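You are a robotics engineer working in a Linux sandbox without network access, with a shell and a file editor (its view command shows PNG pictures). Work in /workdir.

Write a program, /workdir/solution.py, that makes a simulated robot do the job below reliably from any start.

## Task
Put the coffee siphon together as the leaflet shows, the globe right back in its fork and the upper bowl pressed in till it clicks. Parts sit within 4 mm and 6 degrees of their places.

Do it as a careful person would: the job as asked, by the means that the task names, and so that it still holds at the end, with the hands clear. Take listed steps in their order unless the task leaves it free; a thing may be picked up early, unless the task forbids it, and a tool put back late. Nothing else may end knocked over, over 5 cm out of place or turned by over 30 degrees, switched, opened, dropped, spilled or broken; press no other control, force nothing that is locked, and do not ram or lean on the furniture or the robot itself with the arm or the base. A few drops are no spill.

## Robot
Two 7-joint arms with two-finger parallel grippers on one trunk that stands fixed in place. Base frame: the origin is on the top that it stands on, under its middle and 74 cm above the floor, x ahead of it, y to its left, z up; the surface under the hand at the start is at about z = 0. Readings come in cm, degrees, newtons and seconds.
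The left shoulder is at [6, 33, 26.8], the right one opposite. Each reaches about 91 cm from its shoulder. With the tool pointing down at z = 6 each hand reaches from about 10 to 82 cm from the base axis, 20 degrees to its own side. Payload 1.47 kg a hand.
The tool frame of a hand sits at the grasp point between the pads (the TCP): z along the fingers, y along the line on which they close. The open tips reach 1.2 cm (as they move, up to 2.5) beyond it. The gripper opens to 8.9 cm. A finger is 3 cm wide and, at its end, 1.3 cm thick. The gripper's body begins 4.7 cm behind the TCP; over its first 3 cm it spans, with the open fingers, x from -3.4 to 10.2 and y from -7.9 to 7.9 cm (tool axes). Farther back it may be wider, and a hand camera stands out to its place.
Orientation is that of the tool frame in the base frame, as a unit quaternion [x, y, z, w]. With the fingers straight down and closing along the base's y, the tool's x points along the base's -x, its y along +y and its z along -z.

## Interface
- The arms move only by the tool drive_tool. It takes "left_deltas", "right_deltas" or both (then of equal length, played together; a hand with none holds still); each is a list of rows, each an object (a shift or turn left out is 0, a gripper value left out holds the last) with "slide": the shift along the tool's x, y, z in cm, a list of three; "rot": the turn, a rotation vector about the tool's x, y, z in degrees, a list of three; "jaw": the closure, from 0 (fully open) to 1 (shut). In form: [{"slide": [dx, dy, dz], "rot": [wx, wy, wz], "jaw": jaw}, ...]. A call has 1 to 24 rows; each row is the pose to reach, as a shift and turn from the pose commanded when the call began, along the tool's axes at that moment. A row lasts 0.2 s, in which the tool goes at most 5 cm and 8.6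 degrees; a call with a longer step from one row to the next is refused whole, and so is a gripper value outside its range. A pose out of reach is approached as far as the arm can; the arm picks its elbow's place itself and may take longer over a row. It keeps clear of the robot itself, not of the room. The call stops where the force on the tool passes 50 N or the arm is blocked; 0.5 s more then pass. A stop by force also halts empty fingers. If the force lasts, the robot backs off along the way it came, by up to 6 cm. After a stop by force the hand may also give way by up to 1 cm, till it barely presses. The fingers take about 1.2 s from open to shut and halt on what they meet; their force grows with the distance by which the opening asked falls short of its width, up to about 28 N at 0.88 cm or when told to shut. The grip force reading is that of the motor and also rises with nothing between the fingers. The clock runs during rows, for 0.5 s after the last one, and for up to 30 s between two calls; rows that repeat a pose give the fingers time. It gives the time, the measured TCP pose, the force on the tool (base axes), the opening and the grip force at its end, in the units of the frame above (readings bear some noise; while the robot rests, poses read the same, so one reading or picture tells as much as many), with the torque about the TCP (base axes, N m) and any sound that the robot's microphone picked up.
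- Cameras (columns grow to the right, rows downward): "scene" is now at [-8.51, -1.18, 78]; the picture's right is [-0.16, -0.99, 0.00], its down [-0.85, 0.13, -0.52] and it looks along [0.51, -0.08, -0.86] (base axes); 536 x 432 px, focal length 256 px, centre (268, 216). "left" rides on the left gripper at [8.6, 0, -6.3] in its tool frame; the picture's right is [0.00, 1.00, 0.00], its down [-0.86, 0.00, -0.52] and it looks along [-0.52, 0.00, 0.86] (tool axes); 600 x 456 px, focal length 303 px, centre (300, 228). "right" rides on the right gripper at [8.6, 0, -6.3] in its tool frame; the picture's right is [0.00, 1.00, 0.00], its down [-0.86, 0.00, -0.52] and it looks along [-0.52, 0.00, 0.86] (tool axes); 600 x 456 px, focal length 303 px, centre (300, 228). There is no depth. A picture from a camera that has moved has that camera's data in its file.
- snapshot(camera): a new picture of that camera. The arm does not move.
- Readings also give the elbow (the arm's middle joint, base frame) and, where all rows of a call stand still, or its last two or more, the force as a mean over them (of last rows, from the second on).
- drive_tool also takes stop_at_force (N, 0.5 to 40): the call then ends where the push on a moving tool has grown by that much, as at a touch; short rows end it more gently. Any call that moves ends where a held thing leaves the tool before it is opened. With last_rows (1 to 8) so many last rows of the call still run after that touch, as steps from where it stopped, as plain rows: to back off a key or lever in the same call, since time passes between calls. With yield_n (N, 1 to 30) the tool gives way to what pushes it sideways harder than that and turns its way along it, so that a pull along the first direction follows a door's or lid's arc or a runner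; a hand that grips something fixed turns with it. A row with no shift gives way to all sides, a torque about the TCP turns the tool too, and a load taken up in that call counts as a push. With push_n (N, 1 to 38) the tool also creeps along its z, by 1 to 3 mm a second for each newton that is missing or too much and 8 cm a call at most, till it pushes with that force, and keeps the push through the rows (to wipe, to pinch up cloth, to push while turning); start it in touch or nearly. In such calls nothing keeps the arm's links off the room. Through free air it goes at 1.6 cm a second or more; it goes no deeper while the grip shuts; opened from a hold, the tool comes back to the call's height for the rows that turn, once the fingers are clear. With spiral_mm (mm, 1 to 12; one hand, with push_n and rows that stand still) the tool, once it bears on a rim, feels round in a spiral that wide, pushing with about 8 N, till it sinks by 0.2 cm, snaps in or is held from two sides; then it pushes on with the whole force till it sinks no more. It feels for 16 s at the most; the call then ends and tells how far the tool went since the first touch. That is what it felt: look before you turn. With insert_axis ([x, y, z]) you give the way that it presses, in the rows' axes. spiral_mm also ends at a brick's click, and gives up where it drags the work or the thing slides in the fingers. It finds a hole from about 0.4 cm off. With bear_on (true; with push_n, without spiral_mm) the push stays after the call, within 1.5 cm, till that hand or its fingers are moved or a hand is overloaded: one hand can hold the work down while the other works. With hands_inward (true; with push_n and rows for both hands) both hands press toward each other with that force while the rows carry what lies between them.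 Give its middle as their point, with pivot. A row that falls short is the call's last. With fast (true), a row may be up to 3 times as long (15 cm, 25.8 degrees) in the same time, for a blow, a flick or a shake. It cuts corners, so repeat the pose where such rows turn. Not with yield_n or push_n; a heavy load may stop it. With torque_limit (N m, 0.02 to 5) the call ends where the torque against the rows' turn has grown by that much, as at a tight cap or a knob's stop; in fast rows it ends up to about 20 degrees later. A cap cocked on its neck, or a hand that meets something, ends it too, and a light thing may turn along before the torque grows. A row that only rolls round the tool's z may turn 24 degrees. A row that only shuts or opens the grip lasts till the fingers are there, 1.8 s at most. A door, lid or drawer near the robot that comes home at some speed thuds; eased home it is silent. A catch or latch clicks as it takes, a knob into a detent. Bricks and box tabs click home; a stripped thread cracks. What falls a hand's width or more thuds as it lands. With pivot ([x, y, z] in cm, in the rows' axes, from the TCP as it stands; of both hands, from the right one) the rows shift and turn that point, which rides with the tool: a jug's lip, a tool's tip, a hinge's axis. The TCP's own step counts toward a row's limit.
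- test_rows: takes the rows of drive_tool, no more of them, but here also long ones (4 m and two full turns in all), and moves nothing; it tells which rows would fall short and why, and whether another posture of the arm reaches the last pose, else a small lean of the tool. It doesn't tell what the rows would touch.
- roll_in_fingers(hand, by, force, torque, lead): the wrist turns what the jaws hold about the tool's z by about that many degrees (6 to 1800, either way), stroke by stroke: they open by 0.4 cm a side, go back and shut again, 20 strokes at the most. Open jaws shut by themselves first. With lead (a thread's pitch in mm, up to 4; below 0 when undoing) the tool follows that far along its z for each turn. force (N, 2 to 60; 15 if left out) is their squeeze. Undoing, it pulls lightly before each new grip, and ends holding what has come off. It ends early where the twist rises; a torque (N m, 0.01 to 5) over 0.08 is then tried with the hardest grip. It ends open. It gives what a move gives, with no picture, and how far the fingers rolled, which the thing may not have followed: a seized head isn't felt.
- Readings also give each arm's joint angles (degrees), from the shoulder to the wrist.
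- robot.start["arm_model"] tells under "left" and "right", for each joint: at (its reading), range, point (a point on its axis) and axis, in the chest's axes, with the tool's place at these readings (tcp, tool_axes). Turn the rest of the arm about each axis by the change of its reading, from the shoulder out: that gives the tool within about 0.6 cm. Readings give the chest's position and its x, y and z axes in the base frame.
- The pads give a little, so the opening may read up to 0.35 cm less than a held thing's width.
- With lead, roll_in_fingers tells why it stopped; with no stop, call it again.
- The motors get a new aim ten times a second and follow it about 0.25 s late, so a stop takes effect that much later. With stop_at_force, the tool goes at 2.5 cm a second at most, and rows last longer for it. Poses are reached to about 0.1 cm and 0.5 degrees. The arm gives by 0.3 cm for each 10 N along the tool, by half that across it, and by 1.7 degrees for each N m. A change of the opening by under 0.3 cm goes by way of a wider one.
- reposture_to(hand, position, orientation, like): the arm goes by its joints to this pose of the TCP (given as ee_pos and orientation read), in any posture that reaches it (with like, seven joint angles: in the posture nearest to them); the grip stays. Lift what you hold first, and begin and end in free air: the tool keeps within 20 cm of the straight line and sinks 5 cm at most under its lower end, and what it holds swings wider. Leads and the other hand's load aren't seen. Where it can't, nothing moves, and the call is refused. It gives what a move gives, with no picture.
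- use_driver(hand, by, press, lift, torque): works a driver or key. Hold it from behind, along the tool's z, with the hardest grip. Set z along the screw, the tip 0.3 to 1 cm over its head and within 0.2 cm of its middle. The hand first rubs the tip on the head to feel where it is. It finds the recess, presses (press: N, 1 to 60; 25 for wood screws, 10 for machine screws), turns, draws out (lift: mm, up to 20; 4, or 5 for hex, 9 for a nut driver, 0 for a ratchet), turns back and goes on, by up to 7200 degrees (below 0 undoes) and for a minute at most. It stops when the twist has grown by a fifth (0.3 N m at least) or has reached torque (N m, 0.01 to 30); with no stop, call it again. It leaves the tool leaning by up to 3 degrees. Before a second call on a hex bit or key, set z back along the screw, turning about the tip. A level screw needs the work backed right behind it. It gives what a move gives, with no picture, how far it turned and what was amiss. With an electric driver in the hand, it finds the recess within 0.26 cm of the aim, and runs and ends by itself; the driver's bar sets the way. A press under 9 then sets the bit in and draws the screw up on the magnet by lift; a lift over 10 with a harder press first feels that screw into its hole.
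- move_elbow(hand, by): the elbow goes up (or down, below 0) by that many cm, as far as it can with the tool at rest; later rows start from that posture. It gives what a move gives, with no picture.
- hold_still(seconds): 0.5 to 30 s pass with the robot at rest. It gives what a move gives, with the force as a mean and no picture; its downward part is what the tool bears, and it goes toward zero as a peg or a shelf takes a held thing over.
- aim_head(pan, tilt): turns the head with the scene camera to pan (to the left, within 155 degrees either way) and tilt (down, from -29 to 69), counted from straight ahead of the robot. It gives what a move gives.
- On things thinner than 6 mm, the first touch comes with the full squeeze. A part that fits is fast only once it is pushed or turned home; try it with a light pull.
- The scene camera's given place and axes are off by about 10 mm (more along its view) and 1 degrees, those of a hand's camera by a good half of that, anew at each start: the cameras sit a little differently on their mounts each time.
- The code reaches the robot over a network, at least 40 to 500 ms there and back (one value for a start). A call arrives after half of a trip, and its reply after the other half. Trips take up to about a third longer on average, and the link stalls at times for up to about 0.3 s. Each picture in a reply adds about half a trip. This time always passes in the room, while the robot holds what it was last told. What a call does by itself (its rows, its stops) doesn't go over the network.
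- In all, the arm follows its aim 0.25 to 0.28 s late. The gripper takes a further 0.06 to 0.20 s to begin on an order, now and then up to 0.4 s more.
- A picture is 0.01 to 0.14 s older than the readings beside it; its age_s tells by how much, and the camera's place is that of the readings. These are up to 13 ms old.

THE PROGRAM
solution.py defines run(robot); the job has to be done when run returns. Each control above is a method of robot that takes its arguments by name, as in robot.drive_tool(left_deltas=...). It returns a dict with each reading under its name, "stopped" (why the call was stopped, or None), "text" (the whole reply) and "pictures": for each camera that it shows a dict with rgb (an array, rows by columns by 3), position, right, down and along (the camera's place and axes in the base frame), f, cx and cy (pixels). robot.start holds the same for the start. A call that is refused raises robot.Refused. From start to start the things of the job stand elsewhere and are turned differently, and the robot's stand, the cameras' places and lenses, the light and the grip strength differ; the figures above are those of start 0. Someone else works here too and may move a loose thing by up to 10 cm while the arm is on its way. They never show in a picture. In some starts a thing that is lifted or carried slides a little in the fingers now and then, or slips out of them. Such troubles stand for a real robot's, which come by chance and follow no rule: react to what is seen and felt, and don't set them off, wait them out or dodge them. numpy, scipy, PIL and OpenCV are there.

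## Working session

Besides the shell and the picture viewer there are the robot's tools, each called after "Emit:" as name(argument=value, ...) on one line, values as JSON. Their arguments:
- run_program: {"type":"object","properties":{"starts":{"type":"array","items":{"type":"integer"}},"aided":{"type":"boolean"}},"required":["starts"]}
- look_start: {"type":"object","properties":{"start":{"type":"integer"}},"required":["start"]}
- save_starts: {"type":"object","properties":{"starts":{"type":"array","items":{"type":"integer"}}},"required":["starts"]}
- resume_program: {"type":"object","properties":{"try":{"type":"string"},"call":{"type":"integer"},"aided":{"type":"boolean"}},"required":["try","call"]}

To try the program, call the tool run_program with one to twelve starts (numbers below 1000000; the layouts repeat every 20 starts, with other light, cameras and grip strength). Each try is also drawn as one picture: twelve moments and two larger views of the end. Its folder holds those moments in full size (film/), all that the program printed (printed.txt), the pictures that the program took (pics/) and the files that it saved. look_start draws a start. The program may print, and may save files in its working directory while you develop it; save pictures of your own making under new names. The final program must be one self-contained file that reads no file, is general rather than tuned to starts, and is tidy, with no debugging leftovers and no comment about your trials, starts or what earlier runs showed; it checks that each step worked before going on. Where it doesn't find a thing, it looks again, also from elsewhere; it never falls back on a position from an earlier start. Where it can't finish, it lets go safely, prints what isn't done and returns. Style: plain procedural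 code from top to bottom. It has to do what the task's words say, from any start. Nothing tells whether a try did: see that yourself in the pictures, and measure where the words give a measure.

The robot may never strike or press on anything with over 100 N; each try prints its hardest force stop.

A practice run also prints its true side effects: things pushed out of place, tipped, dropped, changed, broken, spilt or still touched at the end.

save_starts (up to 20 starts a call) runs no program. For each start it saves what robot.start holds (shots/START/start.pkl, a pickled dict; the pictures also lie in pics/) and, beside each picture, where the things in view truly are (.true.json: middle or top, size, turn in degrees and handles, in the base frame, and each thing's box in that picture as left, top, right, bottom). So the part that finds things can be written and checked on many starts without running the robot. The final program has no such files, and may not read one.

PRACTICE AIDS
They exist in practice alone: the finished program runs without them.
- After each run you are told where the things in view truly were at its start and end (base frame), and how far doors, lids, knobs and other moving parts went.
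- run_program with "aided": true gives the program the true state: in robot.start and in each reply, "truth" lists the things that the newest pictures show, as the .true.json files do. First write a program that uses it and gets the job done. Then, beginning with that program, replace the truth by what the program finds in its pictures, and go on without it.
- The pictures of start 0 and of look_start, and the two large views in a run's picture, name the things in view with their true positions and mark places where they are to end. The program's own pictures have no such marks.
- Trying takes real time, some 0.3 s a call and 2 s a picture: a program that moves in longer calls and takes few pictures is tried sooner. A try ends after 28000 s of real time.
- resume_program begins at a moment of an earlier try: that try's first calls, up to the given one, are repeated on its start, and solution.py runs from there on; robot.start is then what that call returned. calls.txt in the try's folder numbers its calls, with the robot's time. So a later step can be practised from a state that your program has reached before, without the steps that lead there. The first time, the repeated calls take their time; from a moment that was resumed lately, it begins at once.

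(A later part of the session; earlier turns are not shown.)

```bash
cd /workdir && cat src/d_search.py; grep -n "ENOUGH =" -A2 src/*.py; grep -n "TILTS" -A2 src/b_shapes.py | head; cat dev/truth.py | head -30
```

```text
# ---------------------------------------------------------------- searching pictures for things

CELL = 0.5
AREA = (-45, 95, -90, 90)

# The share of a thing's edges that pictures have to show for it to count as seen.
ENOUGH = {"stand": 0.5, "rest": 0.46, "leaflet": 0.36, "burner": 0.5, "globe": 0.42, "bowl": 0.37, "rod": 0.36,
          "lid": 0.52}

# The tilts at which each thing can rest on the table, the usual one first.
TILTS = {"stand": [0], "rest": [0], "burner": [0, 90, 138], "globe": [0, 102], "bowl": [79], "rod": [93],
         "lid": [0, 135]}


def resting(name, tilt):
    """A thing's pose when it rests at this tilt on the table, with its middle over the origin."""
    T = turn(y=tilt)
    low = apply(T, SHAPES[name]["edges"][:, 0])[:, 2].min()
    return shift(-centre_of(name, T)[0] * (tilt != 0), 0, -low) @ T


def colour_maps(picture):
    """How dark, warm, pale, glassy and white each pixel is against the table, and whether it counts."""
    if "maps" not in picture:
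        image = picture["image"] + 2
        counts = np.ones(image.shape[:2], np.float32)
        pixels, local = project(picture, picture["hiding"][:, :3])
        for pixel, depth, r in zip(pixels, local[:, 2], picture["hiding"][:, 3]):
            if depth > r and abs(pixel).max() < 3000:
                cv2.circle(counts, pixel.round().astype(int).tolist(), int(1.1 * picture["f"] * r / depth), 0, -1)
        table = np.stack(np.meshgrid(np.arange(-5, 60.0), np.arange(-35, 25.0), [0]), -1).reshape(-1, 3)
        u, v = project(picture, table[in_picture(picture, table)])[0].astype(int).T
        plain = image[v, u][counts[v, u] > 0]
        image = image / np.median(plain if len(plain) > 150 else image[counts >= counts.max()], 0)
        level = image.mean(2)
        chroma = cv2.GaussianBlur((image[..., 0] - image[..., 2]) / (3 * level), (0, 0), 1)
        warm = np.clip((chroma - 0.07) / 0.06, 0, 1)
        dark = np.clip((0.9 - level) / 0.35, 0, 1) * (1 - warm)
        pale = np.clip((chroma - 0.012) / 0.015, 0, 1) * (1 - warm) * np.clip((level - 0.5) / 0.2, 0, 1)
        pale = cv2.morphologyEx(pale, cv2.MORPH_CLOSE, np.ones((9, 9)))
        line = np.clip(abs(level - cv2.medianBlur(level, 5)) / 0.04, 0, 1)
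        ground = cv2.morphologyEx(level, cv2.MORPH_OPEN, np.ones((15, 15)))
        white = np.clip(level / ground / 0.2 - 5.4, 0, 1) * (1 - warm) * (level > 0.9)
        picture["maps"] = [m.astype(np.float32) * counts for m in (dark, warm, pale, line, white)], counts
    return picture["maps"]


def seen_from_above(pictures, colour, z, area):
    """A colour's share at this height over the area, as a mean over the pictures."""
    x, y = np.meshgrid(np.arange(area[0], area[1], CELL), np.arange(area[2], area[3], CELL))
    total, weight = np.zeros(x.shape, np.float32), np.full(x.shape, 0.7, np.float32)
    for picture in pictures:
        (maps, counts), M = colour_maps(picture), inverse(camera_pose(picture))[:3]
        K = np.array([[picture["f"], 0, picture["centre"][0]], [0, picture["f"], picture["centre"][1]], [0, 0, 1]])
        plane = M @ [[CELL, 0, area[0]], [0, CELL, area[2]], [0, 0, z], [0, 0, 1]]
        ahead = M[2, 0] * x + M[2, 1] * y + M[2, 2] * z + M[2, 3] > 3
        for target, source in ((total, maps[colour]), (weight, counts)):
            target += ahead * cv2.warpPerspective(source, K @ plane, x.shape[::-1],
                                                  flags=cv2.INTER_LINEAR | cv2.WARP_INVERSE_MAP)
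    return total / weight


def pattern(name, T):
    """Points that tell a thing by their colour from above: (points, colours, weights)."""
    inset = {"stand": 0.8, "rest": 0.8, "globe": 0.45, "rod": 0.4}.get(name, 0.6)
    index = outline(name, T, np.array([0, 0, 1000.0]))
    edges, colours = SHAPES[name]["edges"][index], SHAPES[name]["colour"][index]
    points = apply(T, edges[:, 0])
    outward = unit((edges[:, 2] + edges[:, 3]) @ T[:3, :3].T * [1, 1, 0])
    keep = in_sight(points + 100 * UP, points + 0.1 * outward, {name: T}, np.zeros((0, 4))) & (colours != STEEL)
    keep &= in_sight(points - 100 * UP, points + 0.8 * outward, {name: T}, np.zeros((0, 4)))
    _, spaced = np.unique(np.round(points[keep] / (1.4 * inset)), axis=0, return_index=True)
    marks = []
    for point, way, colour in zip(points[keep][spaced], outward[keep][spaced], colours[keep][spaced]):
        if colour == GLASS:
            marks += [(point, GLASS, 1), (point + 2 * inset * way, GLASS, -0.5), (point - inset * way, DARK, -0.3)]
        else:
            marks += [(point - inset * way, colour, 1), (point + (0.4 + inset) * way, colour, -0.9)]
    return [np.array(column) for column in zip(*marks)]


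def guesses(pictures, name, count):
    """Likely poses of a thing, from the colours in the pictures."""
    rim, layers, found = 28, {}, []
    wide = np.array(AREA) + np.array([-1, 1, -1, 1]) * rim * CELL
    for pose in [resting(name, tilt) for tilt in TILTS[name]]:
        points, colours, weights = pattern(name, pose)
        keys = [(colour, round(z)) for colour, z in zip(colours, points[:, 2])]
        for key in set(keys) - set(layers):
            layers[key] = seen_from_above(pictures, *key, wide)
        rows, cols = np.array(layers[keys[0]].shape) - 2 * rim
        turns = range(0, 360, 10) if name in FIXTURES or pose[2, 2] < 0.99 else [0]
        scores = np.zeros((len(turns), rows, cols), np.float32)
        for score, angle in zip(scores, turns):
            cells = np.round(apply(turn(z=angle), points)[:, :2] / CELL).astype(int) + rim
            for (i, j), key, weight in zip(cells, keys, weights / weights[weights > 0].sum()):
                cv2.scaleAdd(layers[key][j:j + rows, i:i + cols], weight, score, score)
        for _ in range(count):
            k, j, i = np.unravel_index(scores.argmax(), scores.shape)
            found.append((scores[k, j, i], shift(AREA[0] + i * CELL, AREA[2] + j * CELL) @ turn(z=turns[k]) @ pose))
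            scores[np.arange(k - 2, k + 3) % len(turns), max(j - 5, 0):j + 6, max(i - 5, 0):i + 6] = -1
    return sorted(found, key=lambda guess: -guess[0])[:count]


def leaflet_guesses(pictures):
    """Likely poses of the leaflet's easel: those whose silhouette covers most of what is pale."""
    corners = np.array([(x, y, z) for x, z in ((-9.65, 0), (9.65, 0), (-5.4, 26.6)) for y in (-21, 21)], float)
    gains = [cv2.resize(1.6 * maps[PALE] - 0.6 * counts, None, fx=1 / 8, fy=1 / 8, interpolation=cv2.INTER_AREA)
             for maps, counts in map(colour_maps, pictures)]

    def cover(places):
        poses, total = np.array([shift(x, y) @ turn(z=a) for x, y, a in places]), np.zeros(len(places))
        for picture, gain in zip(pictures, gains):
            pixels = np.clip(project(picture, apply(poses, corners))[0], -8000, 8000).round().astype(np.int32)
            for k, polygon in enumerate(pixels):
                total[k] += np.vdot(cv2.fillConvexPoly(0 * gain, cv2.convexHull(polygon), 1, shift=3), gain)
        return total, poses

    x0, x1, y0, y1 = AREA
    grid, found = np.mgrid[x0:x1:10, y0:y1:10, 0:360:30].reshape(3, -1).T, []
    best = grid[np.argsort(-cover(grid)[0])[:3]]
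    for place in np.r_[best, best + [0, 0, 180]]:
        for size in np.geomspace(4, 0.7, 9):
            near = place + size * np.mgrid[-1:2, -1:2, -2:3:2].reshape(3, -1).T
            total, poses = cover(near)
            place = near[total.argmax()]
        found.append((total.max(), poses[total.argmax()]))
    return sorted(found, key=lambda guess: -guess[0])


def gap_to_posts(points):
    """Least gap of the points to the feet of the robot's mast and columns."""
    return balls_gap(np.c_[points, np.zeros(len(points))], np.r_[MAST[:3], column_balls("left"), column_balls("right")])


def clashes(name, T):
    """Whether a thing at this pose would stick in another one or in the robot."""
    points = apply(T, thing_balls(name)[:, :3])
    inside = distance(surroundings(name, "unseen"), points, 1.0, opaque_only=True) < -0.3
    return inside.mean() > 0.08 or gap_to_posts(points) < -2.5


def can_rest(name, T):
    """Whether a part at this pose would lie on the table as it does by itself, or lean on something."""
    points, tilt = apply(T, SHAPES[name]["edges"][::3, 0]), angle_between(T[:3, 2], UP)
    low = points[:, 2].min()
    gap = min(distance(surroundings(name, "unseen"), points, 1.0).min(), gap_to_posts(points))
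    return low > -0.6 and (gap < 0.8 or (low < 0.6 and min(abs(tilt - t) for t in TILTS[name] + [180]) < 8))


def recognise(pictures, name, candidates, cameras=(), stricter=0.0):
    """Fit the candidate poses of a thing to the pictures and keep the best, if it is good enough."""
    errors, best, enough = dict(state["errors"]), None, ENOUGH[name] + stricter
    reaches = (16, 12, 8, 6, 4, 3, 2) if name == "leaflet" else (10, 7, 5, 3, 2, 2)
    for T in candidates:
        state["errors"] = dict(errors)
        things, support = fit(pictures, {**surroundings("unseen"), name: T}, {name: on_table(name, T, 2)},
                              reaches, cameras)
        if name in PARTS and support[name][0] < enough + 0.15:
            propped = fit(pictures, things, {name: adrift(name, things[name], 1.5, 12)}, reaches)
            if propped[1][name][0] > support[name][0] + 0.1 and can_rest(name, propped[0][name]):
                things, support = propped
        share, sought = support[name]
        share *= sought / (sought + 10)
        if sought > 40 and share > (best[0] if best else enough) and (name in FIXTURES or can_rest(name, things[name])):
            best = share, things[name], state["errors"]
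            if share > enough + 0.22 + stricter:
                break
    state["errors"] = best[2] if best else errors
    state["things"].pop(name, None)
    if best:
        state["things"][name] = best[1]
    return bool(best)


def find(pictures, name, hints, cameras=()):
    """Search the pictures for a thing, at the hinted poses or resting anywhere. Tells whether it is there."""
    if name == "rod" and "rest" in state["things"]:
        if recognise(pictures, name, [state["things"]["rest"] @ turn(z=a) @ ROD_IN_REST for a in (0, 180)]):
            return True
    found = leaflet_guesses(pictures) if name == "leaflet" else guesses(pictures, name, 12)
    likely = [T for score, T in found if score > 0.4 * found[0][0] and not clashes(name, T)]
    return recognise(pictures, name, hints + likely[:6], cameras)


def any_way_round(pictures, name, middle):
    """The poses about a point, out of all ways round, whose edges the pictures match best."""
    ranked, things = [], surroundings("unseen")
    for tilt in range(0, 181, 30):
        count = max(1, round(10 * np.sin(np.radians(tilt))))
        for a in np.arange(count) * 360 / count:
            T = turn(z=a) @ resting(name, tilt)
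            T = shift(*middle[:2], max(middle[2] - centre_of(name, T)[2] - 0.7, 0)) @ T
            fitted, support = fit(pictures, {**things, name: T}, {name: adrift(name, T, 2, 20)}, (16, 12, 8, 5, 3))
            ranked.append((support[name][0] - 0.2 * (not can_rest(name, fitted[name])), fitted[name]))
    return [T for _, T in sorted(ranked, key=lambda entry: -entry[0])[:4]]


src/d_search.py:7:ENOUGH = {"stand": 0.5, "rest": 0.46, "leaflet": 0.36, "burner": 0.5, "globe": 0.42, "bowl": 0.37, "rod": 0.36,
src/d_search.py-8-          "lid": 0.52}
src/d_search.py-9-
NAMES={'siphon stand':'stand','spirit burner':'burner','glass globe':'globe','filter rod':'rod','siphon lid':'lid','upper bowl':'bowl','leaflet':'leaflet','wooden bowl rest':'rest'}
BOWL_AZ={0:116,1:116,2:-55,3:56,4:102,5:-130,6:-139,7:141,8:-118,9:14,10:-31,11:138,12:109,13:147,14:54,15:33,16:43,17:-78,18:32,19:30}
def true_things(T,layout=None):
    out={}
    for n,t in T.items():
        n=NAMES[n]; x,y,z=t['centre']; h=t['size'][2]; P=shift(x,y,round(z-h/2,1) if n=='rod' else 0)
        if n=='stand': P=P@turn(z=t['yaw']-90)@shift(2.02)
        elif n=='leaflet': P=P@turn(z=t['yaw']-90)
        elif n=='rest': P=P@turn(z=t['yaw'])
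        elif n=='bowl': P=shift(x,y,z)@turn(z=BOWL_AZ.get(layout,0))@turn(y=t['tilt'])@shift(z=-9.75)
        out[n]=P
    return out
```

```bash
cd /workdir; ls; ls runs | tail -30; wc -l src/*.py; cat src/d_search.py
```

```text
build.sh
dev
pics
runs
shots
solution.py
src
src_v2
src_v3
src_v4
src_v5
start0
tab.py
036_start211
036_start212
036_start213
036_start215
036_start216
036_start219
037_start219
037_start239
037_start259
037_start279
038_start219
038_start221
038_start222
038_start225
038_start228
038_start229
038_start231
038_start237
039_start219
039_start237
039_start240
039_start243
039_start246
039_start247
039_start250
039_start254
039_start255
039_start257
039_start258
039_start299
  197 src/a_geom.py
   45 src/b_shapes.py
  324 src/c_robot.py
  186 src/d_fit.py
  198 src/d_search.py
  248 src/e_move.py
  276 src/f_plan.py
  186 src/g_look.py
  347 src/h_steps.py
 2007 total
# ---------------------------------------------------------------- searching pictures for things

CELL = 0.5
AREA = (-45, 95, -90, 90)

# The share of a thing's edges that pictures have to show for it to count as seen.
ENOUGH = {"stand": 0.5, "rest": 0.46, "leaflet": 0.36, "burner": 0.5, "globe": 0.42, "bowl": 0.37, "rod": 0.36,
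          "lid": 0.52}

# The tilts at which each thing can rest on the table, the usual one first.
TILTS = {"stand": [0], "rest": [0], "burner": [0, 90, 138], "globe": [0, 102], "bowl": [79], "rod": [93],
         "lid": [0, 135]}


def resting(name, tilt):
    """A thing's pose when it rests at this tilt on the table, with its middle over the origin."""
    T = turn(y=tilt)
    low = apply(T, SHAPES[name]["edges"][:, 0])[:, 2].min()
    return shift(-centre_of(name, T)[0] * (tilt != 0), 0, -low) @ T


def colour_maps(picture):
    """How dark, warm, pale, glassy and white each pixel is against the table, and whether it counts."""
    if "maps" not in picture:
        image = picture["image"] + 2
        counts = np.ones(image.shape[:2], np.float32)
        pixels, local = project(picture, picture["hiding"][:, :3])
        for pixel, depth, r in zip(pixels, local[:, 2], picture["hiding"][:, 3]):
            if depth > r and abs(pixel).max() < 3000:
                cv2.circle(counts, pixel.round().astype(int).tolist(), int(1.1 * picture["f"] * r / depth), 0, -1)
        table = np.stack(np.meshgrid(np.arange(-5, 60.0), np.arange(-35, 25.0), [0]), -1).reshape(-1, 3)
        u, v = project(picture, table[in_picture(picture, table)])[0].astype(int).T
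        plain = image[v, u][counts[v, u] > 0]
        image = image / np.median(plain if len(plain) > 150 else image[counts >= counts.max()], 0)
        level = image.mean(2)
        chroma = cv2.GaussianBlur((image[..., 0] - image[..., 2]) / (3 * level), (0, 0), 1)
        warm = np.clip((chroma - 0.07) / 0.06, 0, 1)
        dark = np.clip((0.9 - level) / 0.35, 0, 1) * (1 - warm)
        pale = np.clip((chroma - 0.012) / 0.015, 0, 1) * (1 - warm) * np.clip((level - 0.5) / 0.2, 0, 1)
        pale = cv2.morphologyEx(pale, cv2.MORPH_CLOSE, np.ones((9, 9)))
        line = np.clip(abs(level - cv2.medianBlur(level, 5)) / 0.04, 0, 1)
        ground = cv2.morphologyEx(level, cv2.MORPH_OPEN, np.ones((15, 15)))
        white = np.clip(level / ground / 0.2 - 5.4, 0, 1) * (1 - warm) * (level > 0.9)
        picture["maps"] = [m.astype(np.float32) * counts for m in (dark, warm, pale, line, white)], counts
    return picture["maps"]


def seen_from_above(pictures, colour, z, area):
    """A colour's share at this height over the area, as a mean over the pictures."""
    x, y = np.meshgrid(np.arange(area[0], area[1], CELL), np.arange(area[2], area[3], CELL))
    total, weight = np.zeros(x.shape, np.float32), np.full(x.shape, 0.7, np.float32)
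    for picture in pictures:
        (maps, counts), M = colour_maps(picture), inverse(camera_pose(picture))[:3]
        K = np.array([[picture["f"], 0, picture["centre"][0]], [0, picture["f"], picture["centre"][1]], [0, 0, 1]])
        plane = M @ [[CELL, 0, area[0]], [0, CELL, area[2]], [0, 0, z], [0, 0, 1]]
        ahead = M[2, 0] * x + M[2, 1] * y + M[2, 2] * z + M[2, 3] > 3
        for target, source in ((total, maps[colour]), (weight, counts)):
            target += ahead * cv2.warpPerspective(source, K @ plane, x.shape[::-1],
                                                  flags=cv2.INTER_LINEAR | cv2.WARP_INVERSE_MAP)
    return total / weight


def pattern(name, T):
    """Points that tell a thing by their colour from above: (points, colours, weights)."""
    inset = {"stand": 0.8, "rest": 0.8, "globe": 0.45, "rod": 0.4}.get(name, 0.6)
    index = outline(name, T, np.array([0, 0, 1000.0]))
    edges, colours = SHAPES[name]["edges"][index], SHAPES[name]["colour"][index]
    points = apply(T, edges[:, 0])
    outward = unit((edges[:, 2] + edges[:, 3]) @ T[:3, :3].T * [1, 1, 0])
    keep = in_sight(points + 100 * UP, points + 0.1 * outward, {name: T}, np.zeros((0, 4))) & (colours != STEEL)
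    keep &= in_sight(points - 100 * UP, points + 0.8 * outward, {name: T}, np.zeros((0, 4)))
    _, spaced = np.unique(np.round(points[keep] / (1.4 * inset)), axis=0, return_index=True)
    marks = []
    for point, way, colour in zip(points[keep][spaced], outward[keep][spaced], colours[keep][spaced]):
        if colour == GLASS:
            marks += [(point, GLASS, 1), (point + 2 * inset * way, GLASS, -0.5), (point - inset * way, DARK, -0.3)]
        else:
            marks += [(point - inset * way, colour, 1), (point + (0.4 + inset) * way, colour, -0.9)]
    return [np.array(column) for column in zip(*marks)]


def guesses(pictures, name, count):
    """Likely poses of a thing, from the colours in the pictures."""
    rim, layers, found = 28, {}, []
    wide = np.array(AREA) + np.array([-1, 1, -1, 1]) * rim * CELL
    for pose in [resting(name, tilt) for tilt in TILTS[name]]:
        points, colours, weights = pattern(name, pose)
        keys = [(colour, round(z)) for colour, z in zip(colours, points[:, 2])]
        for key in set(keys) - set(layers):
            layers[key] = seen_from_above(pictures, *key, wide)
        rows, cols = np.array(layers[keys[0]].shape) - 2 * rim
        turns = range(0, 360, 10) if name in FIXTURES or pose[2, 2] < 0.99 else [0]
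        scores = np.zeros((len(turns), rows, cols), np.float32)
        for score, angle in zip(scores, turns):
            cells = np.round(apply(turn(z=angle), points)[:, :2] / CELL).astype(int) + rim
            for (i, j), key, weight in zip(cells, keys, weights / weights[weights > 0].sum()):
                cv2.scaleAdd(layers[key][j:j + rows, i:i + cols], weight, score, score)
        for _ in range(count):
            k, j, i = np.unravel_index(scores.argmax(), scores.shape)
            found.append((scores[k, j, i], shift(AREA[0] + i * CELL, AREA[2] + j * CELL) @ turn(z=turns[k]) @ pose))
            scores[np.arange(k - 2, k + 3) % len(turns), max(j - 5, 0):j + 6, max(i - 5, 0):i + 6] = -1
    return sorted(found, key=lambda guess: -guess[0])[:count]


def leaflet_guesses(pictures):
    """Likely poses of the leaflet's easel: those whose silhouette covers most of what is pale."""
    corners = np.array([(x, y, z) for x, z in ((-9.65, 0), (9.65, 0), (-5.4, 26.6)) for y in (-21, 21)], float)
    gains = [cv2.resize(1.6 * maps[PALE] - 0.6 * counts, None, fx=1 / 8, fy=1 / 8, interpolation=cv2.INTER_AREA)
             for maps, counts in map(colour_maps, pictures)]

    def cover(places):
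        poses, total = np.array([shift(x, y) @ turn(z=a) for x, y, a in places]), np.zeros(len(places))
        for picture, gain in zip(pictures, gains):
            pixels = np.clip(project(picture, apply(poses, corners))[0], -8000, 8000).round().astype(np.int32)
            for k, polygon in enumerate(pixels):
                total[k] += np.vdot(cv2.fillConvexPoly(0 * gain, cv2.convexHull(polygon), 1, shift=3), gain)
        return total, poses

    x0, x1, y0, y1 = AREA
    grid, found = np.mgrid[x0:x1:10, y0:y1:10, 0:360:30].reshape(3, -1).T, []
    best = grid[np.argsort(-cover(grid)[0])[:3]]
    for place in np.r_[best, best + [0, 0, 180]]:
        for size in np.geomspace(4, 0.7, 9):
            near = place + size * np.mgrid[-1:2, -1:2, -2:3:2].reshape(3, -1).T
            total, poses = cover(near)
            place = near[total.argmax()]
        found.append((total.max(), poses[total.argmax()]))
    return sorted(found, key=lambda guess: -guess[0])


def gap_to_posts(points):
    """Least gap of the points to the feet of the robot's mast and columns."""
    return balls_gap(np.c_[points, np.zeros(len(points))], np.r_[MAST[:3], column_balls("left"), column_balls("right")])


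def clashes(name, T):
    """Whether a thing at this pose would stick in another one or in the robot."""
    points = apply(T, thing_balls(name)[:, :3])
    inside = distance(surroundings(name, "unseen"), points, 1.0, opaque_only=True) < -0.3
    return inside.mean() > 0.08 or gap_to_posts(points) < -2.5


def can_rest(name, T):
    """Whether a part at this pose would lie on the table as it does by itself, or lean on something."""
    points, tilt = apply(T, SHAPES[name]["edges"][::3, 0]), angle_between(T[:3, 2], UP)
    low = points[:, 2].min()
    gap = min(distance(surroundings(name, "unseen"), points, 1.0).min(), gap_to_posts(points))
    return low > -0.6 and (gap < 0.8 or (low < 0.6 and min(abs(tilt - t) for t in TILTS[name] + [180]) < 8))


def recognise(pictures, name, candidates, cameras=(), stricter=0.0):
    """Fit the candidate poses of a thing to the pictures and keep the best, if it is good enough."""
    errors, best, enough = dict(state["errors"]), None, ENOUGH[name] + stricter
    reaches = (16, 12, 8, 6, 4, 3, 2) if name == "leaflet" else (10, 7, 5, 3, 2, 2)
    for T in candidates:
        state["errors"] = dict(errors)
        things, support = fit(pictures, {**surroundings("unseen"), name: T}, {name: on_table(name, T, 2)},
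                              reaches, cameras)
        if name in PARTS and support[name][0] < enough + 0.15:
            propped = fit(pictures, things, {name: adrift(name, things[name], 1.5, 12)}, reaches)
            if propped[1][name][0] > support[name][0] + 0.1 and can_rest(name, propped[0][name]):
                things, support = propped
        share, sought = support[name]
        share *= sought / (sought + 10)
        if sought > 40 and share > (best[0] if best else enough) and (name in FIXTURES or can_rest(name, things[name])):
            best = share, things[name], state["errors"]
            if share > enough + 0.22 + stricter:
                break
    state["errors"] = best[2] if best else errors
    state["things"].pop(name, None)
    if best:
        state["things"][name] = best[1]
    return bool(best)


def find(pictures, name, hints, cameras=()):
    """Search the pictures for a thing, at the hinted poses or resting anywhere. Tells whether it is there."""
    if name == "rod" and "rest" in state["things"]:
        if recognise(pictures, name, [state["things"]["rest"] @ turn(z=a) @ ROD_IN_REST for a in (0, 180)]):
            return True
    found = leaflet_guesses(pictures) if name == "leaflet" else guesses(pictures, name, 12)
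    likely = [T for score, T in found if score > 0.4 * found[0][0] and not clashes(name, T)]
    return recognise(pictures, name, hints + likely[:6], cameras)


def any_way_round(pictures, name, middle):
    """The poses about a point, out of all ways round, whose edges the pictures match best."""
    ranked, things = [], surroundings("unseen")
    for tilt in range(0, 181, 30):
        count = max(1, round(10 * np.sin(np.radians(tilt))))
        for a in np.arange(count) * 360 / count:
            T = turn(z=a) @ resting(name, tilt)
            T = shift(*middle[:2], max(middle[2] - centre_of(name, T)[2] - 0.7, 0)) @ T
            fitted, support = fit(pictures, {**things, name: T}, {name: adrift(name, T, 2, 20)}, (16, 12, 8, 5, 3))
            ranked.append((support[name][0] - 0.2 * (not can_rest(name, fitted[name])), fitted[name]))
    return [T for _, T in sorted(ranked, key=lambda entry: -entry[0])[:4]]
```

```bash
cd /workdir; cat src/g_look.py; cat dev/load.py; cat dev/dbg.py
```

```text
# ---------------------------------------------------------------- looking

# For the left hand, and mirrored for the right: the point aimed at, the camera's lean, bearing and roll.
OVERVIEWS = (((50, 0), 15, 135, 90), ((42, 20), 12, 60, 180), ((22, 0), 20, 45, 260))
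SEARCH_ORDER = ("burner", "lid", "globe", "bowl", "rod")
CLOSE_REACHES = (8, 6, 4, 3, 2, 2)

# The space that is kept clear of while things are being looked for; this pose lowers it to the height of a part.
ONLY_PARTS_UNSEEN = shift(z=-15)

# How far aside a part may seem to sit. The globe can be pushed back; the others are centred by their seats.
ASIDE = {"burner": 0.45, "globe": 1.0, "bowl": 0.55, "rod": 0.5, "lid": 0.45}


def look_round(hand, marks, count, seen_from, distances=(24, 32, 42), leans=(45, 60, 72)):
    """Pictures by one hand's camera from different sides, on which the marks show.

    seen_from: the directions of earlier pictures, to which those of the new ones are added.
    """
    point, pictures = marks.mean(0), []
    balls = np.r_[MAST, arm_balls(*chain(other(hand), joints(other(hand))))[0], column_balls("left"),
                  column_balls("right"), moved(tool_pose(other(hand)), PALM[PALM[:, 3] > 0])]
    poses = np.concatenate([view_poses(point, d, leans, range(0, 360, 20), range(0, 360, 45)) for d in distances])
    poses = poses.reshape(-1, 8, 4, 4)
    ways = (poses[:, 0] @ CAMERA)[:, :3, 3] - point
    shown = in_sight(np.repeat(point + ways, len(marks), 0), np.tile(marks, (len(ways), 1)),
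                     surroundings("unseen"), balls, 3.3).reshape(len(ways), -1).mean(1)
    for _ in range(count):
        sameness = np.max([0 * shown] + [(unit(ways[:, :2]) @ unit(way[:2])) ** 2 for way in seen_from[-2:]], 0)
        order = np.argsort(0.4 * sameness + np.linalg.norm(ways, axis=1) / 100 - shown)
        if not any(go_to_one_of(hand, poses[group].reshape(-1, 4, 4))
                   for group in np.split(order, [6, 12, 20, 30, 42, 58, 80, 110])):
            break
        pictures.append(look(hand))
        seen_from.append(pictures[-1]["pose"][:3, 3] - point)
    return pictures


def axis_marks(T, low, high):
    return apply(T, np.linspace(low, high, 5)[:, None] * UP)


def look_closely(marks, count, distances=(24, 32, 42)):
    """Pictures of the marks from different sides, by the nearer hand and, if need be, by the other one."""
    pictures, seen_from = [], []
    for hand in sorted(free_hands(), key=lambda hand: np.linalg.norm(column_balls(hand)[0, :2] - marks[0, :2])):
        if len(pictures) < count:
            pictures += look_round(hand, marks, count - len(pictures), seen_from, distances)
            park(hand)
    return pictures


def seat_marks(name):
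    return axis_marks(seat(name), 0, SHAPES[name]["box"][1][2])


def creep():
    """How far the globe hangs out from the back of its fork."""
    return (inverse(state["things"]["stand"]) @ state["things"]["globe"])[0, 3]


def follow_globe(pictures):
    """Measure where the globe hangs in its fork, and let the parts that are in place go along."""
    loose = {"stand": (state["things"]["stand"], np.array([0.3, 0.3, 0.1, FIRM, FIRM, 1])),
             "globe": (state["things"]["globe"], np.array([0.4, 0.4, 0.1, FIRM, FIRM, FIRM]))}
    things, support = fit(pictures, surroundings("unseen"), loose, CLOSE_REACHES)
    if all(share > ENOUGH[name] and sought > 50 for name, (share, sought) in support.items()):
        state["things"]["stand"] = things["stand"]
        aside = shift(*(inverse(things["stand"]) @ things["globe"])[:2, 3])
        for name in sorted(state["done"], key=PARTS.index):
            state["things"][name] = seat(name) @ aside if name == "globe" else seat(name)


def in_place(pictures, name):
    """Measure a part that has been put in. Tells whether it sits in its place; None if it doesn't show."""
    place = seat(name)
    things, support = fit(pictures, {**surroundings("unseen"), name: place}, {name: adrift(name, place, 0.5, 4)},
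                          CLOSE_REACHES)
    share, sought = support[name]
    if sought < 20:
        return None
    off = centre_of(name, things[name]) - centre_of(name, place)
    good = bool(share > 0.75 * ENOUGH[name] and np.hypot(*off[:2]) < ASIDE[name] and abs(off[2]) < 0.38
                and angle_between(things[name][:3, 2], UP) < 5)
    if good:
        state["things"][name] = shift(*off[:2] * (name == "globe")) @ place
    return good


def check_done(pictures):
    """A part no longer counts as done where the pictures, and then a closer look, show it out of its place."""
    for name in sorted(state["done"], key=PARTS.index):
        if in_place(pictures, name) is False and in_place(look_closely(seat_marks(name), 3), name) is False:
            print(f"The {name} is out of its place.")
            state["done"].remove(name)
            state["doubted"].add(name)


def overview(swing):
    """Pictures of the whole table from the head and from both hands, whose bearings are swung by so much."""
    call("aim_head", pan=0, tilt=62)
    pictures = [look(camera) for camera in CAMERA_SLACK]
    for hand in free_hands():
        side = 1 if hand == "left" else -1
        for (x, y), lean, bearing, roll in OVERVIEWS:
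            rolls = [90 + side * (roll + d) for d in (-20, 0, 20)]
            if go_to_one_of(hand, view_poses((x, side * y, 0), 54 + 12 * ("bowl" in state["done"]),
                                             [lean + abs(swing) / 6], [side * (bearing + swing)], rolls)):
                pictures.append(look(hand))
        if state["done"] and "stand" in state["things"]:
            pictures += look_round(hand, axis_marks(state["things"]["stand"], 4, 8 * len(state["done"])), 1,
                                   [p["pose"][:3, 3] - state["things"]["stand"][:3, 3] for p in pictures[-4:-3]],
                                   distances=(42, 50), leans=(40, 50))
        park(hand)
    return pictures


def examine(pictures, name, last):
    """Look closely where a part seems to be, or was last, and find it there whichever way round it is."""
    places, visited = [state["things"][name]] if name in state["things"] else [], []
    places += [T for _, T in guesses(pictures, name, 12) if not clashes(name, T)][:3] + last
    for T in places:
        middle = centre_of(name, T)
        if any(np.linalg.norm(middle - earlier) < 5 for earlier in visited):
            continue
        visited.append(middle)
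        close = look_closely(middle[None], 3)
        if len(close) > 1:
            recognise(close, name, [T] + any_way_round(close, name, middle), stricter=0.08)
        if name in state["things"]:
            if (is_due(name) and np.linalg.norm((state["things"][name] - seat(name))[:3, 3]) < 1
                    and (name != "bowl" or clicked()) and in_place(close, name)):
                state["done"].append(name)
            return


def find_parts(pictures, thoroughly):
    """Find the parts that are neither in place nor in hand; those in doubt also from close by."""
    loose = [name for name in SEARCH_ORDER if name not in state["done"] and name not in (state["held"] or ())[1:2]]
    last = {name: [state["things"][name]] if name in state["things"] else [] for name in loose}
    for name in loose:
        if last[name] and (name in state["doubted"] or not recognise(pictures, name, last[name])):
            state["things"].pop(name, None)
            state["doubted"].add(name)
    for name in loose:
        if name not in state["things"]:
            find(pictures, name, last[name] + ([seat(name)] if name in state["doubted"] and is_due(name) else []))
    for name in loose:
        if name in state["doubted"] or (thoroughly and name not in state["things"]):
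            examine(pictures, name, last[name])
        if name in state["things"]:
            state["doubted"].discard(name)


def survey():
    """Find every thing anew, and learn the cameras' errors the first time. What is hidden stays where it was."""
    cameras, pictures, troubles = () if state["table"] else tuple(CAMERA_SLACK), [], len(state["troubles"])
    state["doubted"] -= set(FIXTURES)
    before = surroundings("unseen", *state["doubted"])
    for swing in (0, 60):
        state["things"]["unseen"] = np.eye(4)
        pictures += overview(swing + troubles * 25 % 50 - 10 * bool(troubles))
        for name in FIXTURES:
            if not (name in state["things"] and recognise(pictures, name, [state["things"][name]])):
                find(pictures, name, [], cameras if name != "leaflet" else ())
        if "stand" not in state["things"]:
            continue
        if "leaflet" in state["things"]:
            state["things"]["unseen"] = ONLY_PARTS_UNSEEN
        for name in sorted(state["done"], key=PARTS.index):
            state["things"][name] = seat(name)
        check_done(pictures)
        find_parts(pictures, thoroughly=swing > 0)
        if set(state["things"]) >= {*FIXTURES, *PARTS}:
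            break
    state["things"] = {**before, **surroundings("unseen")}
    if "stand" not in state["things"]:
        raise Trouble("the stand is nowhere to be seen")
    if cameras:
        loose = {name: on_table(name, T) for name, T in surroundings("leaflet").items()}
        state["things"] = fit(pictures, state["things"], loose, (5, 4, 3, 2, 2), cameras)[0]
        feet = [apply(T, thing_balls(name)[:, :3]) for name, T in state["things"].items()]
        feet = np.concatenate(feet + [column_balls(hand)[:, :3] for hand in HANDS] + [[[0, 0, 0]]])
        state["table"] = feet[feet[:, 2] < 1, :2].tolist()


import sys,glob,pickle,json,time
sys.path.insert(0,'/workdir/dev')
for _f in sorted(glob.glob('/workdir/src/[a-z]_*.py')): exec(compile(open(_f).read(),_f,'exec'))
np.set_printoptions(precision=2, suppress=True, linewidth=170)
def start_of(s): return pickle.load(open(f'/workdir/shots/{s}/start.pkl','rb'))
def truth_of(s):
    T={}
    for c in ['scene','left','right']:
        for t in json.load(open(f'/workdir/shots/{s%20}/pics/000_{c}.true.json'))['things']: T[t['name']]=t
    return T
exec(open('/workdir/dev/truth.py').read())
from mont import mont
def load_data(d):
    D=pickle.load(open(d+'/data.pkl','rb')); st=D['start']
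    state.clear(); state.update(arms={h:arm_model(st['arm_model'][h],np.array(st['chest position'])) for h in HANDS},booked={},held=None,done=[],reading=st,plans=0,errors={c:np.zeros(6) for c in ('scene','left','right')})
    pics=[]
    for l in D['log']:
        state['reading']=l['reading']; p=as_picture(l['cam'],l['pic']); p['tag']=l['tag']; p['rgb']=l['pic']['rgb']; p['reading']=l['reading']; pics.append(p)
    return D,pics
def overlay(p,things,names=None,z=2,crop=None,gain=1.4):
    im=cv2.resize(np.clip(p['rgb'][...,::-1]*float(gain),0,255).astype('uint8'),None,fx=z,fy=z,interpolation=cv2.INTER_CUBIC); allp=[]
    for n in names or things:
        i=contours([p],n,things)[0]; px=project(p,apply(things[n],SHAPES[n]['edges'][i,0]))[0]
        for u,v in (px+.5)*z-.5: cv2.circle(im,(int(round(u)),int(round(v))),1 if z>2 else 0,(0,0,255) if z>2 else (0,255,255),-1)
    if crop:
        c=(project(p,np.array([crop[0]]))[0][0]*z).astype(int); h=crop[1]
        im=cv2.copyMakeBorder(im,h,h,h,h,cv2.BORDER_CONSTANT); c=np.clip(c,0,[600*z,456*z]); im=im[c[1]:c[1]+2*h,c[0]:c[0]+2*h]
    return im

def load_log(d):
    L=pickle.load(open(d+'/log.pkl','rb'))
    for l in L: l['pic']['rgb']=cv2.imdecode(l['pic']['rgb'],1); l['pic']['image']=cv2.GaussianBlur(l['pic']['rgb'].astype('float32'),(0,0),.6)
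    state['errors']=dict(L[-1]['errors']); return L

def load_state(f): state.clear(); state.update(pickle.load(open(f,'rb'))); state.setdefault('sounds',[]); state.setdefault('missed',set()); state.setdefault('failed',[])
def at(l): state.update(things=dict(l['things']),held=l['held'],errors=dict(l['errors']),done=list(l['done']),reading=l['reading']); state['aim']={h:tool_pose(h) for h in HANDS}


# ======== DEV ONLY
import pickle,time,builtins
np.set_printoptions(precision=2,suppress=True,linewidth=200,legacy='1.25')
NAMES={'siphon stand':'stand','spirit burner':'burner','glass globe':'globe','filter rod':'rod','siphon lid':'lid','upper bowl':'bowl','leaflet':'leaflet','wooden bowl rest':'rest'}
TRUTH={};N=[0];LAST=[0];LOG=[];T0=time.time();VERB=[0]
def P(*a):
    with open('log.txt','a') as f: builtins.print(f"[{N[0]} t{state['reading']['time_s']:.0f} p{len(LOG)}]",*a,file=f)
def print(*a):
    P('##',*a); builtins.print(N[0],*a)
    if 'Trouble' in a[0]: save(f't{N[0]}')
def rd(h):
    r=state['reading']; return f"w{r[h+'_gripper_width']} g{r[h+'_grip_force']} F{r[h+'_force']} M{r[h+'_moment']} z{r[h+'_ee_pos'][2]}"
def txt(r): return [l for l in r['text'].split('\n') if l and not l.startswith(('left_','right_','chest','head','time','left joints','right joints','stopped'))]
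_call=call
def call(control,**a):
    try: r=_call(control,**a)
    except Trouble as e:
        h=a.get('hand')
        if h:
            q=np.linspace(joints(h),a['like'],15); T=chain(h,q)[0][:,:3,3]; u=unit(T[-1]-T[0])
            P('REFUSED',h,joints(h).round(),np.round(a['like']),f'sink {min(T[0,2],T[-1,2])-T[:,2].min():.1f} dev {np.linalg.norm(np.cross(T-T[0],u),axis=1).max():.1f} self {arm_gap(h,q,{}).min():.1f}',T[0],T[-1],str(e)[25:120])
        raise
    finally: pass
    N[0]+=1; LAST[0]=r
    for t in r.get('truth') or []: TRUTH[NAMES.get(t['name'],t['name'])]=t
    if control=='reposture_to' and (abs(joints(a['hand'])-a['like']).max()>60 or np.linalg.norm(np.diff(chain(a['hand'],[joints(a['hand']),a['like']])[1][:,3],axis=0))>4): P('POSTURE off',a['hand'],joints(a['hand']).round(),np.round(a['like']))
    h=a.get('hand') or ('left' if 'left_deltas' in a else 'right')
    if control in('drive_tool','reposture_to','hold_still') and (r.get('stopped') or txt(r) or VERB[0]): P('   ',control,h,rd(h),str(r.get('stopped'))[:90],txt(r))
    return r
_look=snapshot
def snapshot(c):
    p=_look(c); q=dict(p); q['image']=None; q['rgb']=cv2.imencode('.png',LAST[0]['pictures'][c]['rgb'])[1]
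    LOG.append(dict(pic=q,things=dict(state['things']),truth=dict(TRUTH),held=state['held'],errors=dict(state['errors']),done=list(state['done']),reading={k:v for k,v in state['reading'].items() if k not in('pictures','text')})); return p
def tr(n,T=None):
    if n not in TRUTH or (T is None and n not in state['things']): return ''
    t=TRUTH[n]; T=state['things'][n] if T is None else T
    return f"err{centre_of(n,T)-np.array(t['centre'])} tilt {angle_between(T[:3,2],UP):.1f}/{t['tilt']}"
SUP=[None]
_fit=fit
def fit(*a,**k):
    r=_fit(*a,**k); SUP[0]=r; return r
def sup(): return ' '.join(f'{n}:{s:.2f}/{c:.0f}' for n,(s,c) in SUP[0][1].items())
def wrap(name,before=None,after=None):
    f=globals()[name]
    def g(*a,**k):
        b=before(*a,**k) if before else None
        try: r=f(*a,**k)
        except Trouble as e:
            if name in('confirm','measure'): P('  ',name,'raised',sup())
            raise
        if after: after(r,b,*a,**k)
        return r
    globals()[name]=g
def tilt_of(p): return np.degrees(np.arctan2(-p[0,2],-p[2,2]))
def save(tag): pickle.dump({k:v for k,v in state.items() if k!='robot'},open(f'state_{tag}.pkl','wb'))
wrap('survey',None,lambda r,b:P('survey',state['done'],' '.join(f"{n}{centre_of(n,T).round(1)}@{angle_between(T[:3,2],UP):.0f}" for n,T in state['things'].items()),f'real {time.time()-T0:.0f}'))
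wrap('install',lambda n:(P('INSTALL',n,f'real {time.time()-T0:.0f}'),save(N[0])))
wrap('take',lambda n,pl:pl and P(' take',n,pl[0][1],f"cost {pl[0][0]:.1f} tilt {tilt_of(pl[0][2]['pose']):.0f} w {pl[0][3][2]:.1f}"),lambda r,b,n,pl:P('  lifted',rd(state['held'][0])))
wrap('confirm',lambda p,n:state['things'][n],lambda r,b,p,n:P('  confirm',sup(),centre_of(n,state['things'][n])-centre_of(n,b),tr(n)))
wrap('bring',None,lambda r,b,w:P('  brought',f'{r[0][0]:.1f}',r[0][2] if np.isscalar(r[0][2]) else r[0][2][:3,3],rd(state['held'][0])))
wrap('measure',lambda p,first:(state['held'][2],state['things'][HOST[state['held'][1]]]),lambda r,b,p,first:P('  measure',r,len(p),sup(),'slid',to_twist(state['held'][2]@inverse(b[0]))[[0,1,2,4]] if 0 else to_twist(inverse(b[0])@state['held'][2])[[0,1,2,4]],'host',(state['things'][HOST[state['held'][1]]]-b[1])[:3,3],tr(state['held'][1])))
wrap('insert',None,lambda r,b,spin:P('  insert',r,rd(state['held'][0]),'off',to_twist(inverse(way_in(state['held'][1],state['held'][2],spin)[3])@state['things'][state['held'][1]])[:5]))
wrap('in_place',None,lambda r,b,p,n:P('  in_place',n,r,len(p),sup(),centre_of(n,SUP[0][0][n])-centre_of(n,seat(n)),f"{angle_between(SUP[0][0][n][:3,2],UP):.1f}",tr(n,SUP[0][0][n])))
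wrap('follow_globe',None,lambda r,b,p:P('  follow_globe',len(p),sup(),f'creep {creep():.2f}'))
wrap('ways_to_push',None,lambda r,b:P(' PUSH',len(r),f'creep {creep():.2f}'))
wrap('press_home',lambda h:VERB.__setitem__(0,1),lambda r,b,h:VERB.__setitem__(0,0))
wrap('move_aside',None,lambda r,b,*a:P(' aside',a,r))
wrap('recognise',None,lambda r,b,p,n,c,*a,**k:(not r or state['troubles']) and c and P('  recognise',n,r,len(c),sup()))
wrap('examine',None,lambda r,b,p,n,l:P('  examined',n,n in state['things'] and centre_of(n,state['things'][n]),sup(),tr(n),TRUTH.get(n,{}).get('centre')))
wrap('seems_gone',None,lambda r,b,p,n:r and P('  seems_gone',n,[q['camera'] for q in p],sup(),tr(n)))
DROPS={}
_take=take
def take(n,pl):
    _take(n,pl)
    if DROPS.get(n):
        DROPS[n]-=1; h=state['held'][0]; rng=np.random.default_rng(N[0]+int(state['reading']['time_s']*100)); T=tool_pose(h); w=opening(h)
        for _ in range(200):
            v=np.r_[rng.uniform(-3,3,2),rng.uniform(-.3,1.5)]; r=rng.uniform(-4.5,4.5,3)
            poses=np.array([shift(*v*k)@T@turn(*r*k) for k in range(1,6)])
            q,ok=follow(h,joints(h)[None],poses[None])
            if ok[0] and world_gap(moved(poses,carried_balls(h,w+1.5)),surroundings(n)).min()>2 and arm_gap(h,q[0],surroundings(n)).min()>1.5: break
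        else: poses=np.array([T]*5)
        rows=[dict(slide=d[:3].tolist(),rot=d[3:].tolist()) for d in [to_twist(inverse(T)@p) for p in poses]]; rows[1]['jaw']=float(np.clip(1-(w+1.5)/OPEN,0,1))
        r=call('drive_tool',**{h+'_deltas':rows}); state['aim'][h]=tool_pose(h) if r['stopped'] else poses[-1]
        call('drive_tool',**{h+'_deltas':[dict(jaw=rows[1]['jaw'])]}); pause(1); set_opening(h,0); P('DROPPED',n,tool_pose(h)[:3,3]); check_hold()
_run=run
def run(robot):
    try:
        if RESUME:
            state.update(pickle.load(open(RESUME,'rb')),robot=robot,reading=robot.start,sounds=[]); N[0]=int(RESUME.split('_')[-1][:-4].lstrip('t')); state['troubles']=[]; state.setdefault('doubted',set()); state.setdefault('missed',set()); state.setdefault('failed',[])
            while len(state['troubles'])<MOST_TROUBLES:
                try:
                    if state['troubles'] or '_t' in RESUME.split('/')[-1] : take_stock()
                    assemble()
                    break
                except Trouble as e: print(f'Trouble: {e}'); state['troubles'].append(1)
                except ZeroDivisionError: break
        else: _run(robot)
    finally:
        pickle.dump(LOG,open('log.pkl','wb')); P(f'real {time.time()-T0:.0f}')
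_install=install
def install(n):
    _install(n); (n==UNTIL) and 1/0
RESUME=None;UNTIL=None

_insert=insert
def insert(spin):
    VERB[0]=0
    try: return _insert(spin)
    finally: VERB[0]=0
_home_in=home_in
def home_in(h,g,**k):
    r=_home_in(h,g,**k)
    if VERB[0]: P('    homed',to_twist(inverse(g)@tool_pose(h)),'aim',to_twist(inverse(g)@state['aim'][h])[:3],'part in seat',(inverse(seat('globe'))@state['things']['globe'])[:3,3],'hold',state['held'][2][:3,3],tr('stand'))
    return r
INJECT=False
_measure=measure
def measure(p,first):
    r=_measure(p,first); h,n,hold=state['held']
    if INJECT and r and not first and n in('bowl','globe'):
        a=np.random.default_rng(N[0]).uniform(0,6.28); d=np.array([.25*np.cos(a),.25*np.sin(a),0]) if n=='bowl' else np.array([0,0,.25])
        state['things'][n]=shift(*d)@state['things'][n]; state['held']=h,n,hold_on(state['things'][n],tool_pose(h)); P('  INJECT',n,d,'in stand',state['things']['stand'][:3,:3].T@d)
    return r
```

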